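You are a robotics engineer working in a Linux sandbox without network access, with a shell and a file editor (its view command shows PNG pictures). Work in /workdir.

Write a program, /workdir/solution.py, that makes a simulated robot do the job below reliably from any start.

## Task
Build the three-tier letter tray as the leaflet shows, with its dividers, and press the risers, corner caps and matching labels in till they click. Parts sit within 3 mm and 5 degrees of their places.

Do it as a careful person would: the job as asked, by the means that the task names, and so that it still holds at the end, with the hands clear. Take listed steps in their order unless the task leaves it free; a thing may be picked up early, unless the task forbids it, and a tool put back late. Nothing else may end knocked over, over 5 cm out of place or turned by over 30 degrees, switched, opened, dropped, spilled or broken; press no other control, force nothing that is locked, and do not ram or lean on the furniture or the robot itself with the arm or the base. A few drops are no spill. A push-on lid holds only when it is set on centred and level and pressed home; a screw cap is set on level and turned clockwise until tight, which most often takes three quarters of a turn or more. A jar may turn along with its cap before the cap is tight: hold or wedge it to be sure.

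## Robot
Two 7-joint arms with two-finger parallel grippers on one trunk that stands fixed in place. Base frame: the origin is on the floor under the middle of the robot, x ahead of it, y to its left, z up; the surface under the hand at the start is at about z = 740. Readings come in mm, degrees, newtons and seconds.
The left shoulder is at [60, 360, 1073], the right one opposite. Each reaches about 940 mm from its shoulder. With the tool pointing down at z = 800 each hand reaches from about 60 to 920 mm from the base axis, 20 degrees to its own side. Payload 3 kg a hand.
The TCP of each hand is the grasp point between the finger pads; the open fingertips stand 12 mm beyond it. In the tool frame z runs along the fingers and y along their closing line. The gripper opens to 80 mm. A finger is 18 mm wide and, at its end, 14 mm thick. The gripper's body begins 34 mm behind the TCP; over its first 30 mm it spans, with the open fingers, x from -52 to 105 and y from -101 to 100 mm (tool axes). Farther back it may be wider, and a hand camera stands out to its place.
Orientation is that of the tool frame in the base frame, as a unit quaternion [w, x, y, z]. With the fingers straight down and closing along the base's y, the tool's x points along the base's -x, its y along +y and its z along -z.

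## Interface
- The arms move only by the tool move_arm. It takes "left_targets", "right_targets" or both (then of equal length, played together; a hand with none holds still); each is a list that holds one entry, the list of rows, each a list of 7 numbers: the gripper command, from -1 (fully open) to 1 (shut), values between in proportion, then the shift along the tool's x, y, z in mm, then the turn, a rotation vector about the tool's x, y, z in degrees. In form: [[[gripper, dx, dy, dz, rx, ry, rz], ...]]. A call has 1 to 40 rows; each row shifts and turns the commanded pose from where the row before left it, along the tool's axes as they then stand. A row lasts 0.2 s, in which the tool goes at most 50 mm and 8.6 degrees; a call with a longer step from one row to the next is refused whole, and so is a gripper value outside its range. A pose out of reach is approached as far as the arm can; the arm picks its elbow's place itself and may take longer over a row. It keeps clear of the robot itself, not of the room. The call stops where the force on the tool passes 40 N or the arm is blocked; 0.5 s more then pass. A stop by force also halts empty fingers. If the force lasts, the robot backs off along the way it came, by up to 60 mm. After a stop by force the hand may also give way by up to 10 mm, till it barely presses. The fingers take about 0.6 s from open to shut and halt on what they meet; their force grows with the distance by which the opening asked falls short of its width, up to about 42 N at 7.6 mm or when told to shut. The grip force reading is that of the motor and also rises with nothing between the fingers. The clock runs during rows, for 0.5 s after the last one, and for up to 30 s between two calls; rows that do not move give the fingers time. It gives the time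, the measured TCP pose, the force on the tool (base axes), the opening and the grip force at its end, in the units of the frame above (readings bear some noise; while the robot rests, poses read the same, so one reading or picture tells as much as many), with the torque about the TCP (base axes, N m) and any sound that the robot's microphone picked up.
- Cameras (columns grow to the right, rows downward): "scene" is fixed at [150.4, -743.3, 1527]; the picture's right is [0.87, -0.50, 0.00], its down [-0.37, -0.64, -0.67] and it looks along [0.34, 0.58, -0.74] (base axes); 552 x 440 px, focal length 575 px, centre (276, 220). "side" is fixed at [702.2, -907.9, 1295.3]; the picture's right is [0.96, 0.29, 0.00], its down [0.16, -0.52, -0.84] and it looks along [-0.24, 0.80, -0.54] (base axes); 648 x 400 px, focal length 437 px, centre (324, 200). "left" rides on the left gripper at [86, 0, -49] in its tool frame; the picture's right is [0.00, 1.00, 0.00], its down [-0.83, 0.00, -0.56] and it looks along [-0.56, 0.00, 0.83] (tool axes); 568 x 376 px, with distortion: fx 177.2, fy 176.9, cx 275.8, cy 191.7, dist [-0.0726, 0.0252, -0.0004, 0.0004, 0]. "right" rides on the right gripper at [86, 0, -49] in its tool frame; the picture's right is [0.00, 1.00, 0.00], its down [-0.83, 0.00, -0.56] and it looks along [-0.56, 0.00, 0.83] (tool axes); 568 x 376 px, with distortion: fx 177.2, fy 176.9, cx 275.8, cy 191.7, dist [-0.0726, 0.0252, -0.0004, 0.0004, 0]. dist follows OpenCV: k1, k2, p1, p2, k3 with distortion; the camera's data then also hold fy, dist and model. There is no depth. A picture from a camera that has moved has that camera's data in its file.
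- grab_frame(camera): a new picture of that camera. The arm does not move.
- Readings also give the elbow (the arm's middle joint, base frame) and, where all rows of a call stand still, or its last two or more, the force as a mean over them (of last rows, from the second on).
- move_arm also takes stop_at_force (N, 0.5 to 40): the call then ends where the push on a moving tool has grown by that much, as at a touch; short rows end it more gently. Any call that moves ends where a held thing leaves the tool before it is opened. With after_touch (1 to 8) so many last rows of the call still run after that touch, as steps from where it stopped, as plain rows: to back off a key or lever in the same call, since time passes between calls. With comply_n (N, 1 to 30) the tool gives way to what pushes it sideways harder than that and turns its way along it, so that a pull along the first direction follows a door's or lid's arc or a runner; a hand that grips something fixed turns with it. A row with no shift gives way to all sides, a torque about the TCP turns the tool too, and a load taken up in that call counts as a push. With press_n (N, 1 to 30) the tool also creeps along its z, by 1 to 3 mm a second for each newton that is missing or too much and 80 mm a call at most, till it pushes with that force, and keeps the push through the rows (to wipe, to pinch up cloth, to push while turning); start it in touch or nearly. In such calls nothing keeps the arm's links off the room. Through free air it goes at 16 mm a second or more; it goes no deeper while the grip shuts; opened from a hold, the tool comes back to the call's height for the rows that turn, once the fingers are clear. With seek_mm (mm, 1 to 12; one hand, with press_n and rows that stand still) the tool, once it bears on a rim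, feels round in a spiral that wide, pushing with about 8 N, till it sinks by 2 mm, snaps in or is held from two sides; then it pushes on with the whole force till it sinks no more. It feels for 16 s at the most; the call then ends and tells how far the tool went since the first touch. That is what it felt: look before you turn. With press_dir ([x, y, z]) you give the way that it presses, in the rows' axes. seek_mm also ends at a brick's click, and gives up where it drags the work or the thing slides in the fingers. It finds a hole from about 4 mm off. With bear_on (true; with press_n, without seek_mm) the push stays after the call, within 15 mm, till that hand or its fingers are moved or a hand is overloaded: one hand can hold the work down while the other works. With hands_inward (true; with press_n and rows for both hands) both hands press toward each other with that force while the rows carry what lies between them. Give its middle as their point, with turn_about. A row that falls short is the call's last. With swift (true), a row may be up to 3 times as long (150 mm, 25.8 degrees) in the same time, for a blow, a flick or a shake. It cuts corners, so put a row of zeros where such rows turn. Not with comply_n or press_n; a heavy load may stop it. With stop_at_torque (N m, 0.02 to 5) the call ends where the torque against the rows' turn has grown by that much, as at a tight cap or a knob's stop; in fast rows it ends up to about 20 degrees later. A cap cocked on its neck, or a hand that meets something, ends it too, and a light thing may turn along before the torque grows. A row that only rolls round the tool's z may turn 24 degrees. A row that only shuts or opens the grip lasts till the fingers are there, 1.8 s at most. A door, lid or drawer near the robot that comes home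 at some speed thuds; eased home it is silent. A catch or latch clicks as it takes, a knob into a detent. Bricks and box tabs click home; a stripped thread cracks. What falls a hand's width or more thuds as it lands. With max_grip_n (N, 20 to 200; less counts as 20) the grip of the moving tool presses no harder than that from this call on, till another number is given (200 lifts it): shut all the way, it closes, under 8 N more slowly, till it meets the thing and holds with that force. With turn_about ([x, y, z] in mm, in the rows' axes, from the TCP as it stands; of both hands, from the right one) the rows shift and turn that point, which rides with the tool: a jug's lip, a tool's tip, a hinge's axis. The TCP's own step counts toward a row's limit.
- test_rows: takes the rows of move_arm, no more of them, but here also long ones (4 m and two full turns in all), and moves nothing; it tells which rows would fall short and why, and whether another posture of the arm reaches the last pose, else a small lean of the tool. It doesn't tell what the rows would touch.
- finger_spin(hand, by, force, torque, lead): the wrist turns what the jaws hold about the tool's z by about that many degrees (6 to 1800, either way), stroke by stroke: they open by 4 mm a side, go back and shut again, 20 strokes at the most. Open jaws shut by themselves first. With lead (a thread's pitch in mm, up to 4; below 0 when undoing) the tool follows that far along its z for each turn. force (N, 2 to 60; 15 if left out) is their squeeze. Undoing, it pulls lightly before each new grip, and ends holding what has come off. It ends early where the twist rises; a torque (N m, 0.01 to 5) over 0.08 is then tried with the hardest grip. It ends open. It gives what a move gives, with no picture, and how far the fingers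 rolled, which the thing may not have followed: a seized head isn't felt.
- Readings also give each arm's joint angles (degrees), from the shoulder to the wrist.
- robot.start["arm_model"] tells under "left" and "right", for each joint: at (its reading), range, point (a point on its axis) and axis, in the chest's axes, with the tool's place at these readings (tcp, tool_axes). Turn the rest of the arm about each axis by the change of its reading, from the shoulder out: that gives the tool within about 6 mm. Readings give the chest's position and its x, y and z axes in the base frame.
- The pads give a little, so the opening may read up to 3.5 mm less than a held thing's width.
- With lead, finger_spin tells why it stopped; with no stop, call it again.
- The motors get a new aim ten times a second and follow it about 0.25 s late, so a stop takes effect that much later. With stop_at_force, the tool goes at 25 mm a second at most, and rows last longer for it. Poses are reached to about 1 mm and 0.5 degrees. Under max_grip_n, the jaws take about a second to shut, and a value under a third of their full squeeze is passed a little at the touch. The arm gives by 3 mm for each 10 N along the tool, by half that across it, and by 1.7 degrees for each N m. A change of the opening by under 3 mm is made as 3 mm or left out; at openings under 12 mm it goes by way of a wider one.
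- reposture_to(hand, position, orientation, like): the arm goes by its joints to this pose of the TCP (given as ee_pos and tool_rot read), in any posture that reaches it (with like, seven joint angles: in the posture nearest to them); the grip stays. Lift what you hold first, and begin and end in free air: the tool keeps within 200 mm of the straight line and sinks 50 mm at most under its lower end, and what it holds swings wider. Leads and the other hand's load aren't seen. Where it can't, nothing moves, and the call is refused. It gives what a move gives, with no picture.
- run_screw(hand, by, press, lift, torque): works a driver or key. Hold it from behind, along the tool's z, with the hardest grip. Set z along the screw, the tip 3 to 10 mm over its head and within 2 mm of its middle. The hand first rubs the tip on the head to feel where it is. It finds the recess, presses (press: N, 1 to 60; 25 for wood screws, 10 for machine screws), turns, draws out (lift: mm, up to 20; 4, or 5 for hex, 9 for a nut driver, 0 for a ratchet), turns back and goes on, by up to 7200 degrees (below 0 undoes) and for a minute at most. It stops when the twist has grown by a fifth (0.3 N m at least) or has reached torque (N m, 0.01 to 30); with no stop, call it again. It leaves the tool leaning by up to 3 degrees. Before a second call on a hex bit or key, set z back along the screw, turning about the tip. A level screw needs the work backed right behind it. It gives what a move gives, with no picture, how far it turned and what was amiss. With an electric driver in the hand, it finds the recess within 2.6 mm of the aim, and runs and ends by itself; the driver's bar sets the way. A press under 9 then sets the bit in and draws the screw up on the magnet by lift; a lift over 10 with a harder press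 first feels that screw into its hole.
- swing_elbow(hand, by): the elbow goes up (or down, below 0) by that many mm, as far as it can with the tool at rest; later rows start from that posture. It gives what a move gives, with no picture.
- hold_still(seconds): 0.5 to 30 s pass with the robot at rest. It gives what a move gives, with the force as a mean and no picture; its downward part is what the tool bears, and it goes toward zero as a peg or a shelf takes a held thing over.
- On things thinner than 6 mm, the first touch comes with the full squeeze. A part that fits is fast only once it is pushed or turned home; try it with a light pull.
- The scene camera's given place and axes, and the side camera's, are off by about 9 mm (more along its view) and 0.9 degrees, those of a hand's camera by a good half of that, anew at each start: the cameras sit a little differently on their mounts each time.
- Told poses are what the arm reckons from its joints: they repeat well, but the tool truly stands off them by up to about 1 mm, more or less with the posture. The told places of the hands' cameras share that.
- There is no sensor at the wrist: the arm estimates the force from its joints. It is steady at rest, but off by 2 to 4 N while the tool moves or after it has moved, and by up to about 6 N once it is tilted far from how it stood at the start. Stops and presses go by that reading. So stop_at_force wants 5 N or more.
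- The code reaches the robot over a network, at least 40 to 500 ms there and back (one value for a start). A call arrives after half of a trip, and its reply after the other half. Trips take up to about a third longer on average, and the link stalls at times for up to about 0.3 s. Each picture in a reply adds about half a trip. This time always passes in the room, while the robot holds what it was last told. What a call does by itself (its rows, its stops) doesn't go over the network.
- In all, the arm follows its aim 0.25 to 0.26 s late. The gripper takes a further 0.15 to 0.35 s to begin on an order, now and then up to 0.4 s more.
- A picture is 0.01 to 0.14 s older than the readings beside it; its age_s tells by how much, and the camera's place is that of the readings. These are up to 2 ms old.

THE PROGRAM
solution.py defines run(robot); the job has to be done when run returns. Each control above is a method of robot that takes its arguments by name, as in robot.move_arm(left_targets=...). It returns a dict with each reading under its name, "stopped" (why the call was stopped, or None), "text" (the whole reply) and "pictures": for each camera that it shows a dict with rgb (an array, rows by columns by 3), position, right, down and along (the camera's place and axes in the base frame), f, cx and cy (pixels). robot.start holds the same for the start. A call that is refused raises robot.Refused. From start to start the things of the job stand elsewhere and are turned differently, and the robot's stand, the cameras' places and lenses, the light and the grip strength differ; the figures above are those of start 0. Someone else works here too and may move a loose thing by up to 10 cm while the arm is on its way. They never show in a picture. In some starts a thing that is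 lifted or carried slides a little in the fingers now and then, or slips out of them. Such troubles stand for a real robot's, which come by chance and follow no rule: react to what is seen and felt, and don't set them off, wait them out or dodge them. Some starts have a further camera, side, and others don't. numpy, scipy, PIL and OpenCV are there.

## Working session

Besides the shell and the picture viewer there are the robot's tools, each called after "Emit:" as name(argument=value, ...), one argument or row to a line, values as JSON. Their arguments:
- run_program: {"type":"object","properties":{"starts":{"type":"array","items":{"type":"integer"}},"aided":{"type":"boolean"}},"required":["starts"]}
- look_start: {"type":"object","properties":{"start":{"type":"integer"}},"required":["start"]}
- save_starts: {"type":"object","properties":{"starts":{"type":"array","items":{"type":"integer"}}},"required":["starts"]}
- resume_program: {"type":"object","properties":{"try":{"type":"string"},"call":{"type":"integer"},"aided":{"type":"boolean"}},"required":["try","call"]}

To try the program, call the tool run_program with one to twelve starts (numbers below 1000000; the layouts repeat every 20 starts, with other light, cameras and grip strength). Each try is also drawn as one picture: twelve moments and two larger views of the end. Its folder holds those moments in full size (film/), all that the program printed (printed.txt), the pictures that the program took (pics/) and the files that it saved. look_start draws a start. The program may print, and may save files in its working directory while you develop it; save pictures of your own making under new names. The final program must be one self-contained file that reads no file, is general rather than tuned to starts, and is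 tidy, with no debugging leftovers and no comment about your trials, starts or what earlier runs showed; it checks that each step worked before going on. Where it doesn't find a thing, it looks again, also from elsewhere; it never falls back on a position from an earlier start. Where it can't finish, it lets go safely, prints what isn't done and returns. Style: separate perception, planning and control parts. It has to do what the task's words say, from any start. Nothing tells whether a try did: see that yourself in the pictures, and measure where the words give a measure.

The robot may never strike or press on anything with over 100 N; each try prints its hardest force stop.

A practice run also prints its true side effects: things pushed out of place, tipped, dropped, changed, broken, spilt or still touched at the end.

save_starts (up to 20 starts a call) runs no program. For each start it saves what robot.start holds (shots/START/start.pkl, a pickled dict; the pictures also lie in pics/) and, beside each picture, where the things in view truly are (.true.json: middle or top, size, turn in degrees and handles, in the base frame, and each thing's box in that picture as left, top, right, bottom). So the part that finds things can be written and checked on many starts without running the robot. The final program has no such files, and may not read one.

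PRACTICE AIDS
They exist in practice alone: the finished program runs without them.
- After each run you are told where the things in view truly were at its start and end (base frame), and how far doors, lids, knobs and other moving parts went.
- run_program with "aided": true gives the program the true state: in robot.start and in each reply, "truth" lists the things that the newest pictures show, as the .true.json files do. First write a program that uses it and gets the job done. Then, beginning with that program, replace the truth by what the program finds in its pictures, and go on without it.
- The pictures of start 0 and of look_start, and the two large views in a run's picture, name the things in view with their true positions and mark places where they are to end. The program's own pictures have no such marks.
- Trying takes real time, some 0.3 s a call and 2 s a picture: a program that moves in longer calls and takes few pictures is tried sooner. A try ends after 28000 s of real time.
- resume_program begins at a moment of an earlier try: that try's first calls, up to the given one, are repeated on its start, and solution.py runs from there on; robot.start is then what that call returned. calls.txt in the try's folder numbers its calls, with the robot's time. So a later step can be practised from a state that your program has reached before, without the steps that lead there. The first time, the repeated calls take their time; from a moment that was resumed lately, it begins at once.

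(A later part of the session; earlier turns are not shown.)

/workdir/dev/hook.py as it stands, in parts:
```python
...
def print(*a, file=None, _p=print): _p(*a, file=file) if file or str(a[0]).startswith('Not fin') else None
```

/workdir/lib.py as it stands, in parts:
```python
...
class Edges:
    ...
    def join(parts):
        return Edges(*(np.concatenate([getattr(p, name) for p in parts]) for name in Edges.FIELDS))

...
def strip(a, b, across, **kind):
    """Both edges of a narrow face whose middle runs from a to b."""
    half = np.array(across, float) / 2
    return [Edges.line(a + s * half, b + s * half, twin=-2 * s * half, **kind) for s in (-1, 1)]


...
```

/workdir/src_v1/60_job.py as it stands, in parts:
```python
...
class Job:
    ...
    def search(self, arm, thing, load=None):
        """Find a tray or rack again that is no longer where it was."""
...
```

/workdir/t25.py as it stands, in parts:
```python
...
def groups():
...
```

```bash
cd /workdir && echo "
def print(*a, file=None, _p=print): _p(*a, file=file) if file or str(a[0]).startswith('Not fin') else None" >> dev/hook.py && cat > lg.py <<'EOF'
import sys,re
# compact log: one line per pick; -q leaves out plain successes
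quiet='-q' in sys.argv
def out(line):
    if line and not (quiet and '!!' not in line and 'HAND' not in line and 'SETD' not in line and line.count(' t')<3): print(line[:420])
for d in sys.argv[1:]:
    if d=='-q': continue
    print('==',d); line=''; last=None; n=0
    for l in open(d+'/log.txt'):
        c,r=re.match(r'\[(\d+)\] (.*)',l.rstrip()).groups() if l.startswith('[') else ('',l)
        r=r.strip()
        if r.startswith('PICK'):
            m=re.match(r'PICK (.*?) \[.*?\] (\w)\w+ hd (\S+) lean (\S+) w (\S+) cost (\S+) (\w*) ?cpu',r); out(line); last=None
            line=f'[{c}] {m[1]} {m[2]} l{m[4]} w{float(m[5]):.0f} {m[7][:4]}'
        elif r.startswith('touch'):
            z=re.findall(r'\[(.*?)\]',r); line+=' t%.1f'%float(z[1].split()[2])
        elif r.startswith('press'):
            m=re.match(r'press \((\d+),\) (\w+) \[(.*?)\]',r); line+=' p%s%.1f'%('*' if m[2]=='True' else ':',float(m[3].split()[2]))
        elif r.startswith('TROUBLE'):
            t=re.sub(r'the (\w+ label|riser|cap|divider) |no (\w+ label|riser|cap|divider) ',lambda m:'' if m[1] else 'no ',r[8:]).replace('could be taken from where it was','plan').replace(' ','_')
            if t!=last and 'purpose' not in t and 'SKIP' not in t: line+=f' !![{c}]'+re.sub('_+','_',t)
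            last=t
        elif r.startswith('fallen'): m=re.search(r'(\d\.\d+) \[(.*?)\]',r); line+=' F%s@%s'%(m[1],','.join(str(round(float(x))) for x in m[2].split()))
        elif r.startswith('SETDOWN'): line+=' SETDOWN'
        elif r.startswith('DONE'): line+=' OK'
    out(line)
EOF
python lg.py -q runs/023_start{0,4,8,10}
```

```text
== runs/023_start0
[86] riser l l0 w13  !![95]DROP_riser_[449._59._839.]
[177] riser l l0 w13  !![187]DROP_riser_[644._57._838.] F0.65@581,79,747
[211] riser l l0 w62  SETDOWN t753.3 F0.82@500,270,747
[238] riser l l12 w13 HAND t0.7 p*-1.1 OK
[365] riser l l0 w13  !![374]DROP_riser_[438._65._911.] F0.73@432,71,747
[456] riser r l0 w13  !![470]DROP_riser_[546._-80._910.] F0.76@531,-61,823
[495] riser r l0 w13 HAND t2.3 p*1.1 OK !![537]no_plan !![537]LOST_could_not_be_fitted
[562] cream label l l0 w4  !![571]DROP_cream_label_[441._74._958.] F0.4@507,77,756 F0.38@421,84,751 F0.33@248,-74,738 F0.29@481,66,742 F0.55@505,77,733 !![666]no_plan !![666]LOST_could_not_be_fitted
[667] cap r l0 w17  !![669]is_not_where_it_was
[737] cap r l0 w17  !![739]is_not_where_it_was
[761] cap r l0 w17  !![763]is_not_where_it_was
[785] cap r l0 w17  !![787]is_not_where_it_was
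[809] cap r l0 w17  !![811]is_not_where_it_was
[833] cap r l0 w17  !![835]is_not_where_it_was
[857] cap r l0 w17  !![859]is_not_where_it_was
[881] cap r l0 w17  !![883]is_not_where_it_was
[905] cap r l0 w17  !![907]is_not_where_it_was
[929] cap r l0 w17  !![931]is_not_where_it_was
[953] cap r l0 w17  !![955]is_not_where_it_was !![955]LOST_could_not_be_fitted
[958] cap l l12 w17  !![967]DROP_cap_[629._71._973.]
[991] cap l l12 w17  t3.4 p*0.4 OK !![1019]no_plan !![1019]LOST_could_not_be_fitted
== runs/023_start4
[49] teal label l l0 w47  !![60]DROP_teal_label_[366._117._863.] F0.21@636,-470,753 F0.14@676,-442,750 F0.2@352,137,756 F0.23@323,-141,758 F0.2@376,112,745 F0.23@252,-29,742 F0.2@536,-266,745 F0.13@381,125,745 F0.13@660,-532,746 F0.18@681,-448,754 F0.23@638,-453,745 F0.22@317,-146,755 F0.18@367,129,741 F0.15@419,-218,743 F0.21@525,-222,747 F0.27@395,168,746 !![362]LOST_is_not_to_be_found
[514] orange label l l0 w47  !![526]DROP_orange_label_[345._-51._885.] F0.66@257,22,741 !![549]no_plan !![549]LOST_could_not_be_fitted
[550] riser l l0 w13  !![559]DROP_riser_[332._203._911.] F0.5@256,28,741
[637] riser r l0 w13  t2.2 p*0.3 OK !![667]no_plan !![667]LOST_could_not_be_fitted
[698] cream label l l0 w47  !![709]DROP_cream_label_[396._195._962.] F0.76@257,22,742
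[736] cream label r l0 w47 HAND t752.4 t-0.5 p:-0.7 p:-1.0 p:-1.0 !![823]LOST_the_cream_tray_is_not_to_be_found SETDOWN t770.4 F0.6@479,429,754 !![915]LOST_the_cream_tray_is_not_to_be_found !![992]LOST_the_cream_tray_is_not_to_be_found !![1069]LOST_the_cream_tray_is_not_to_be_found !![1146]LOST_the_cream_tray_is_not_to_be_found !![1223]LOST_the_cream_tray_is_not_to_be_found !![1300]LOST_the_cream_tray_is_not_to_be_fo
== runs/023_start8
[75] cap r l36 w17  SETDOWN t765.6
[104] cap r l12 w17  SETDOWN t756.1
[168] riser l l0 w13  !![177]DROP_riser_[335._108._839.] F0.74@356,78,751
[210] riser r l0 w13 HAND t0.6 p:0.5 p:-1.5 p:-10.0 !![254]is_awry_in_the_fingers SETDOWN t773.6 F0.5@343,370,771
[270] riser l l0 w13  t5.5 p:0.1 p:-1.7 p:-4.4 p:-9.1 t7.3 p:7.3 t-0.6 p:0.6 p:0.6 p:-0.6 t-0.6 p:-0.5 p:0.1 p:0.7 t-0.6 p:0.6 p:-0.3 p:0.3 t-0.6 p:-0.6 p:-0.5 p:-0.3 t-0.4 p:-0.1 p:-0.2 p:-0.4 t6.7 p:-0.3 p:-0.3 p:0.1 p:-0.4 t-0.3 p:-0.3 p:-0.4 p:-0.4 t7.5 p:0.1 p:-0.7 p:-0.7 p:-0.4 t-0.6 p:0.3 p:-0.6 p:0.7 t-0.2 p:-0.2 p:0.1 p:-0.2 t-0.8 p:-0.9 p:-0.8 p:-0.9 t10.1 p:-0.8 p:-0.7 p:-0.7 p:-0.8 !![529]does_not_find_it
[546] riser l l0 w13 HAND t0.3 p*-1.3 OK
[588] riser r l0 w13  !![597]DROP_riser_[378._-41._839.] F0.15@432,143,752 F0.15@469,142,746 F0.25@499,141,756 F0.17@325,-128,778 F0.32@316,287,759 F0.16@590,570,762 F0.38@425,-295,758 F0.43@218,252,744 F0.34@216,-198,749
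[991] riser l l0 w13  t6.5 p:0.1 p*-0.8 OK F0.34@229,-227,747 F0.18@627,-498,747 !![1058]the_left_arm_fell_short F0.38@324,-149,757 F0.24@314,289,765 F0.35@385,-43,751 F0.35@233,-280,738 F0.27@208,259,747 !![1228]LOST_is_not_to_be_found
[1260] cream label l l0 w4  !![1270]DROP_cream_label_[389._242._957.] F0.31@385,227,757 F0.47@337,52,749 F0.27@354,111,897 F0.36@392,237,758 F0.31@320,-146,759 F0.23@575,-148,765 F0.34@531,284,755 F0.38@252,166,742 F0.39@532,134,891 F0.24@656,-518,747 F0.2@723,-468,743 F0.55@309,-150,745 !![1507]no_plan !![1507]LOST_could_not_be_fitted
[1508] cap r l0 w17  !![1510]is_not_where_it_was
[1556] cap l l0 w17  !![1558]is_not_where_it_was
[1581] cap r l0 w6 HAND t0.1 p:-0.7 p*-0.8 OK
[1630] cap r l0 w17  !![1632]is_not_where_it_was
[1681] cap r l0 w17  !![1683]is_not_where_it_was
[1705] cap r l0 w17  !![1707]is_not_where_it_was
[1729] cap r l0 w17  !![1731]is_not_where_it_was
[1753] cap r l0 w17  !![1755]is_not_where_it_was
[1777] cap r l0 w17  !![1779]is_not_where_it_was
[1801] cap r l0 w17  !![1803]is_not_where_it_was
[1825] cap r l0 w17  !![1827]is_not_where_it_was
[1849] cap r l0 w17  !![1851]is_not_where_it_was
[1873] cap r l0 w17  t-6.7 !![1894]met_nothing_where_its_seat_should_be SETDOWN t762.9
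[1910] cap r l0 w17  !![1912]is_not_where_it_was !![1912]LOST_could_not_be_fitted
== runs/023_start10
[144] riser l l0 w13  !![158]DROP_riser_[607._118._838.] F0.86@565,119,747
[373] riser l l0 w13  t9.4 p:9.4 t6.1 p:0.9 p*-0.6 OK !![412]no_plan !![412]LOST_could_not_be_fitted
[437] cream label l l0 w4  !![447]DROP_cream_label_[400._227._914.] F0.8@402,211,757
[480] cream label l l0 w47 HAND t766.9 t2.1 p*0.2 OK
[613] cap r l12 w17  t-5.7 !![634]met_nothing_where_its_seat_should_be SETDOWN t764.4
[650] cap r l0 w17  t-5.5 p:-38.8 p:-39.1 p:-39.4 t-6.3 !![684]met_nothing_where_its_seat_should_be SETDOWN t762.4
[700] cap r l0 w17  !![702]is_not_where_it_was
[724] cap r l0 w17  !![726]is_not_where_it_was
[748] cap r l0 w17  !![750]is_not_where_it_was
[772] cap r l0 w17  t-5.4 !![788]met_nothing_where_its_seat_should_be SETDOWN t762.2
[804] cap r l0 w17  t-1.5 p:-39.8 p:-40.4 p:-40.6 t-6.6 !![849]met_nothing_where_its_seat_should_be SETDOWN t761.8
[865] cap r l0 w17  !![867]is_not_where_it_was
[889] cap r l0 w17  !![891]is_not_where_it_was
[913] cap r l0 w17  t-5.0 !![931]met_nothing_where_its_seat_should_be !![931]LOST_could_not_be_fitted SETDOWN t763.0
```

```bash
cd /workdir && python lg.py -q runs/023_start{7,12,14,16} | grep -v "^\[[0-9]*\] cap . l[0-9]* w17  !!\[[0-9]*\]\(is_not_where_it_was\|has_moved\)$" | cut -c1-330; grep -h "  cap " runs/023_start0/log.txt | sed -n 3,9p | cut -c1-100; grep -h "  cap " runs/023_start8/log.txt | tail -4 | cut -c1-100
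```

```text
== runs/023_start7
[65] riser l l0 w13  !![74]DROP_riser_[402._57._838.] F0.25@411,51,760 F0.31@322,185,759 F0.24@320,-240,777 F0.39@612,588,747 F0.37@552,588,747 F0.44@217,237,745 F0.45@228,235,750 F0.34@240,322,747
[324] riser r l0 w13  !![333]DROP_riser_[_584._-130._839.] F0.67@590,-155,747
[357] riser l l0 w60  SETDOWN t753.0 F0.82@381,327,747
[384] riser l l12 w13 HAND t1.3 p*0.1 OK
[445] orange label r l0 w47  !![454]DROP_orange_label_[361._-85._889.] F0.43@437,53,742 F0.44@365,-109,745 F0.33@394,110,757 F0.2@446,95,756 F0.27@428,86,748 F0.19@571,86,744 F0.37@362,112,750 F0.32@315,191,764 F0.18@686,-510,750 F0.27@668,-547,751 F0.33@398,112,759 F0.18@600,88,758 F0.22@412,82,747 F0.28@449,83,765 F0.37@361,11
[778] riser l l0 w13  !![788]DROP_riser_[394._53._910.] F0.74@417,7,823
[813] riser l l0 w37  SETDOWN t752.6 F0.68@516,325,746
[868] riser r l0 w13  t0.9 p*-0.3 OK !![896]no_plan !![896]LOST_could_not_be_fitted F0.82@516,325,747
[917] riser l l0 w13 HAND t1.3 p*-0.1 OK
[980] cream label l l0 w4  !![990]DROP_cream_label_[373._-31._956.]
[1096] cap r l12 w17  !![1108]DROP_cap_[_523._-183._896.]
[1132] cap r l0 w17  SETDOWN t754.1
[1158] cap r l0 w6 HAND !![1169]has_moved
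[1192] cap r l0 w6 HAND !![1194]is_not_where_it_was
[1217] cap r l0 w6 HAND !![1228]has_moved
[1251] cap r l0 w6 HAND !![1262]has_moved
[1285] cap r l0 w6 HAND !![1296]has_moved
[1319] cap r l0 w6 HAND !![1330]has_moved
[1353] cap r l0 w6 HAND !![1364]has_moved
[1387] cap r l0 w6 HAND !![1398]has_moved
[1421] cap r l0 w6 HAND !![1432]has_moved !![1432]LOST_could_not_be_fitted
[1464] divider r l0 w2  !![1473]DROP_divider_[_520._-218._984.] F0.85@544,-239,755
[1498] divider r l0 w37 HAND t766.5 t25.5 p:10.7 t20.8 p:6.5 t23.6 p:23.6 t20.0 p:19.1 t23.3 p:22.9 !![1686]LOST_the_cream_tray_is_not_to_be_found SETDOWN t779.4 F0.73@420,429,759 !![1780]LOST_the_cream_tray_is_not_to_be_found
== runs/023_start12
[49] teal label l l0 w47  !![58]DROP_teal_label_[331._193._862.] F0.39@327,-197,747 F0.47@330,198,753 F0.18@551,162,764 F0.16@642,-524,743 F0.07@402,-266,749 F0.29@368,78,749 F0.15@653,-581,749 F0.17@659,-492,751 F0.34@325,215,748 F0.15@707,-486,747 F0.17@371,75,755 !![328]LOST_is_not_to_be_found
[479] orange label r l0 w47  !![493]DROP_orange_label_[344._-12._889.] F0.53@396,-479,744 !![526]no_plan !![526]LOST_could_not_be_fitted
[742] cap r l12 w17  !![751]DROP_cap_[_526._-133._896.]
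[776] cap r l0 w6 HAND t1.0 p*-0.4 OK
[845] divider l l0 w2  !![854]DROP_divider_[500._149._984.] F0.77@489,127,742
[878] divider r l0 w2  t25.4 p:18.1 t25.6 p:19.4 t1.4 p:1.3 OK !![933]no_plan !![933]LOST_could_not_be_fitted
== runs/023_start14
[71] cap l l0 w18  SETDOWN t752.8
[124] riser l l0 w13  !![137]DROP_riser_[374._75._838.] F0.35@378,100,747 F0.39@567,-456,751 F0.29@308,187,762 F0.22@414,605,747 F0.24@424,179,761 F0.19@620,161,760
[408] orange label r l0 w47  !![418]DROP_orange_label_[336._-93._889.] F0.33@231,279,740 F0.35@234,319,744 F0.34@410,107,743 F0.34@631,119,743 F0.27@632,180,739 F0.25@389,83,734 F0.33@308,188,760 F0.18@674,-543,749 F0.24@639,-553,746 F0.26@631,114,739 F0.3@411,106,751 F0.27@592,122,759 F0.33@397,111,754 F0.43@324,178,750 !![748]
[811] riser r l0 w13  t1.5 p*-0.2 OK F0.32@236,-138,748 F0.3@232,-31,743 !![864]the_right_arm_fell_short F0.27@312,190,768 F0.26@420,112,761 F0.3@532,598,747 F0.32@405,177,762 F0.4@213,190,747 F0.34@222,-239,743 !![1021]LOST_is_not_to_be_found
[1049] cream label l l24 w4  !![1058]DROP_cream_label_[345._-9._960.] F0.7@322,-12,742 !![1090]no_plan !![1090]LOST_could_not_be_fitted
[1225] cap r l12 w17  t-5.0 !![1242]met_nothing_where_its_seat_should_be SETDOWN t764.3
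[1258] cap r l0 w17  t-6.1 !![1279]met_nothing_where_its_seat_should_be SETDOWN t763.2
[1295] cap r l0 w17  t-6.0 !![1316]met_nothing_where_its_seat_should_be SETDOWN t762.1
[1356] cap r l0 w17  t-6.5 !![1382]met_nothing_where_its_seat_should_be SETDOWN t762.6
[1446] cap r l0 w17  t-6.5 !![1467]met_nothing_where_its_seat_should_be SETDOWN t761.7
[1507] cap r l0 w17  t-6.3 !![1529]met_nothing_where_its_seat_should_be !![1529]LOST_could_not_be_fitted SETDOWN t761.3
== runs/023_start16
[55] teal label l l0 w47  !![64]DROP_teal_label_[324._202._863.] F0.16@383,496,752 F0.59@320,226,755 !![95]no_plan !![95]LOST_could_not_be_fitted
[120] riser r l0 w13  !![129]DROP_riser_[393._-74._839.]
[207] riser l l0 w13  !![220]is_awry_in_the_fingers SETDOWN t773.5 F0.34@579,310,771 F0.08@391,415,758 F0.04@502,383,762 F0.43@318,230,759 F0.13@679,-463,747 F0.13@663,-581,758 F0.15@429,-68,750 F0.33@216,-189,747
[455] orange label r l0 w47  !![469]DROP_orange_label_[348._-89._889.] F0.55@320,227,756
[496] orange label r l0 w47 HAND t766.6 t-0.0 p:-0.1 p:-0.2 p:-1.1 t-1.1 p:-1.4 p:-1.5 p:-1.6 t-1.2 p:-1.2 p:-1.4 p:-1.9 t7.0 p:4.3 t2.0 p:-0.1 p:-0.5 p:-0.5 t8.6 p:8.3 t6.8 p:-1.1 p:-1.1 p:-1.2 p:-1.1 t7.3 p:2.4 p:2.3 p:2.2 p:1.9 t2.8 p:2.5 p:2.4 p:2.3 t3.0 p:2.7 p:2.6 p:2.6 t3.4 p:3.3 p:3.0 p:2.6 p:2.4 t2.6 p:2.3 p:2.5 p:2.0 t
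[669]   cap 0.78 [ 597.07 -330.48  747.41] tilt 0 yaw 0
[669]   cap 0.89 [ 595.   -321.65  748.7 ] tilt 90 yaw -78
[688]   cap 0.89 [ 596.56 -329.09  747.3 ] tilt 0 yaw 0
[693]   cap 0.92 [ 367.64 -150.9   747.46] tilt 0 yaw 0
[693]   cap 0.92 [ 367.64 -150.9   747.46] tilt 0 yaw 0
[739]   cap 0.85 [ 596.34 -329.86  747.39] tilt 0 yaw 0
[739]   cap 0.94 [ 600.9  -322.2   748.71] tilt 90 yaw -121
[1875]   cap 0.91 [ 582.2  -203.61  748.72] tilt 90 yaw -110
[1907]   cap 0.82 [ 539.57 -208.43  747.28] tilt 0 yaw 0
[1912]   cap 0.76 [ 540.06 -209.97  747.44] tilt 0 yaw 0
[1912]   cap 0.89 [ 538.71 -201.21  748.7 ] tilt 90 yaw -83
```

```bash
cd /workdir && for s in 0 8 12 7; do echo == $s; awk '/PICK divider/{p=1} p&&/PICK|held|touch|press|DONE|closed|refit/{print}' runs/023_start$s/log.txt | cut -c1-112 | sed 's/  */ /g' | head -$([ $s = 7 ] && echo 44 || echo 24) | grep -v "refit cream" ; done; grep -A12 "^\[1158\]" runs/023_start7/log.txt | grep " cap " | cut -c1-90
```

```text
== 0
[1020] PICK divider [ 579. -233. 746.] right hd 1 lean 0 w 2.3 cost 0.6 cpu 430
[1022] refit rack [-0.79 -2.12 0. 0. 0. -1.06] 0.98 671
[1027] closed 2.3 [ 0.36 0.04 -1.2 ]
[1030] held divider [-0.4 -0.87 1.5 0.97 -0.32 -0.41] 0.84 311 0.84 True
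[1037] touch [-0.2 -0.03 28.29] -> [0.29 0.62 0.09] lean 1 True
[1039] press (8,) False [0.18 0.31 0.29]
[1042] DONE divider
[1045] PICK divider [578. 178. 746.] left hd 0 lean 0 w 2.3 cost 1.6 cpu 431
[1047] refit rack [-0.13 -0.59 0. 0. 0. 0.08] 0.95 650
[1056] closed 2.3 [ 0.13 0.44 -0.7 ]
[1059] held divider [-0.7 0.4 1.01 -0.12 -0.28 -0.21] 0.95 270 0.95 True
[1070] touch [-0.7 -0.46 28.38] -> [ 0.67 0.7 19.19] lean 0 True
[1072] press (8,) False [-0.29 0.25 2.59]
[1075] DONE divider
== 8
[1915] PICK divider [527. 277. 746.] left hd 0 lean 0 w 2.3 cost 0.0 cpu 381
[1917] refit rack [-0.04 0.25 0. 0. 0. -0.05] 0.92 634
[1923] closed 2.3 [-0.28 -0.22 0.3 ]
[1926] held divider [ 0.03 -0.03 0.37 -0.36 0.07 -0.29] 0.88 327 0.88 True
[1932] touch [ 0.34 -0.07 29.43] -> [ 0.1 -0.53 2.43] lean 0 True
[1934] press (8,) False [-0.01 -0.33 2.43]
[1937] DONE divider
[1940] PICK divider [ 527. -136. 746.] right hd 0 lean 0 w 2.3 cost 6.2 cpu 383
[1942] refit rack [-0.19 -0.06 0. 0. 0. 0. ] 0.84 544
[1948] closed 2.3 [-0.1 0.43 -0.4 ]
[1951] held divider [-0.23 -0.57 0.84 0.23 -0.1 0.2 ] 0.81 268 0.81 True
[1962] touch [-0.58 0.23 28.39] -> [ 0.39 -0.29 24.1 ] lean 1 True
[1964] press (8,) False [-0.21 -0.42 15.66]
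[1967] held divider [-3.02 0.1 0.45 -0.32 -3.15 -0.02] 0.89 279 0.89 True
[1978] touch [-0.46 -0.35 29.12] -> [ 0.49 0.13 21.13] lean 3 True
[1980] press (8,) False [-0. -0.32 -2.15]
[1983] DONE divider
== 12
[845] PICK divider [533. 222. 746.] left hd -1 lean 0 w 2.3 cost 0.0 cpu 200
[847] refit rack [-0.87 -0.09 0. 0. 0. -0.3 ] 0.95 658
[852] closed 2.5 [-0.23 0.05 -0.1 ]
[856] closed 0.0 [-0.23 0.05 -0.1 ]
[867] refit rack [-0.11 -0.2 0. 0. 0. -0. ] 0.97 1069
[867] refit rack [0. 0. 0. 0. 0. 0.] 0.00 0
[867] refit rack [0. 0. 0. 0. 0. 0.] 0.02 11
[867] refit rack [0. 0. 0. 0. 0. 0.] 0.02 12
[867] refit rack [0. 0. 0. 0. 0. 0.] 0.00 0
[867] refit rack [0. 0. 0. 0. 0. 0.] 0.08 27
[867] refit rack [0. 0. 0. 0. 0. 0.] 0.03 6
[867] refit rack [0. 0. 0. 0. 0. 0.] 0.13 36
[878] PICK divider [ 529. -187. 746.] right hd 0 lean 0 w 2.3 cost 2.0 cpu 208
[880] refit rack [-1.12 0.31 0. 0. 0. -0.05] 0.91 605
[885] closed 2.5 [-0.07 0.25 -1. ]
[888] held divider [-2.11 -0.32 1.26 0.09 -0.53 0.05] 0.83 304 0.83 True
[899] touch [-0.24 -0.07 27.92] -> [-0.3 -0.32 25.44] lean 1 True
[901] press (8,) False [ 0.51 -0.26 18.13]
[904] held divider [ 3.71 0.18 2.84 -0.14 7.62 0. ] 0.88 290 0.88 True
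[915] touch [ 0.18 0.17 28.55] -> [ 0.11 -0.14 25.55] lean 7 True
[917] press (8,) False [ 1.3 0.08 19.45]
== 7
[1464] PICK divider [ 527. -237. 746.] right hd 0 lean 0 w 2.3 cost 0.9 cpu 441
[1466] refit rack [-0.69 0.53 0. 0. 0. -0.08] 0.93 622
[1471] closed 2.2 [ 0.16 -0.34 -0.2 ]
[1475] closed 0.0 [ 0.16 -0.34 -0.2 ]
[1486] refit rack [ 0.13 0.59 0. 0. 0. -0.03] 0.75 901
[1486] refit rack [0. 0. 0. 0. 0. 0.] 0.00 0
[1486] refit rack [0. 0. 0. 0. 0. 0.] 0.00 0
[1486] refit rack [ 9.63 -20.73 0. 0. 0. 11.59] 0.58 41
[1498] PICK divider [ 537. -221. 755.] right hd 22 lean 0 w 37.0 cost 1.8 HANDOVER cpu 447
[1500] refit divider [ 0.41 0.22 0. 0. -0. 0.17] 0.91 310
[1505] touch [ 490.2 -260.7 767.5] -> [ 490.1 -260.4 766.5] lean 0 True
[1507] closed 36.7 [ 0.06 0.02 -0.01]
[1510] held divider [-0.76 -0.24 -4.96 0.05 -4.69 0.2 ] 0.79 177 0.79 True
[1517] closed 2.2 [ 0.37 -0.05 0.78]
[1523] held divider [-2.47 -0.15 1.92 0.29 -0.68 0.05] 0.91 345 0.91 True
[1529] touch [ 0.12 -0.06 29. ] -> [-0.16 0.39 25.48] lean 1 True
[1531] press (8,) False [-0.12 0.54 10.69]
[1534] held divider [-0.07 -0.13 0.9 -0.11 -0.36 -0.16] 0.90 337 0.90 True
[1545] touch [ 0.17 -0.31 28.87] -> [-0.13 0.65 20.76] lean 1 True
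[1547] press (8,) False [ 0.27 -0.41 6.47]
[1550] held divider [-0.56 -0.21 0.32 -0.05 -0.3 0.08] 0.90 336 0.90 True
[1561] touch [ 0.73 0.33 28.82] -> [ 0.64 0.62 23.64] lean 1 True
[1563] press (8,) False [ 0.93 0.73 23.64]
[1566] held divider [ 0.09 0.43 0.42 -0.05 -0.13 -0.09] 0.93 346 0.93 True
[1577] touch [-0.53 -0.03 28.19] -> [-0.75 0.68 20. ] lean 2 True
[1579] press (8,) False [-0.51 0.74 19.1 ]
[1582] held divider [-0.76 -0.46 0.28 0.62 -0.28 0.09] 0.93 346 0.93 True
[1158] PICK cap [ 598. -309.  749.] right hd -58 lean 0 w 6.3 cost 7.6 HANDOVER cpu 382
[1160]   cap 0.89 [ 602.4  -317.22  748.64] tilt 90 yaw 119
[1160]   cap 0.89 [ 602.4  -317.22  748.64] tilt 90 yaw 119
[1169] TROUBLE the cap has moved
[1188]   cap 0.87 [ 596.78 -310.08  748.69] tilt 90 yaw -55
[1192] PICK cap [ 597. -310.  749.] right hd -55 lean 0 w 6.3 cost 7.5 HANDOVER cpu 389
[1194]   cap 0.22 [ 595.28 -313.72  748.69] tilt 90 yaw 37
[1194]   cap 0.22 [ 595.28 -313.72  748.69] tilt 90 yaw 37
[1194] TROUBLE the cap is not where it was
```

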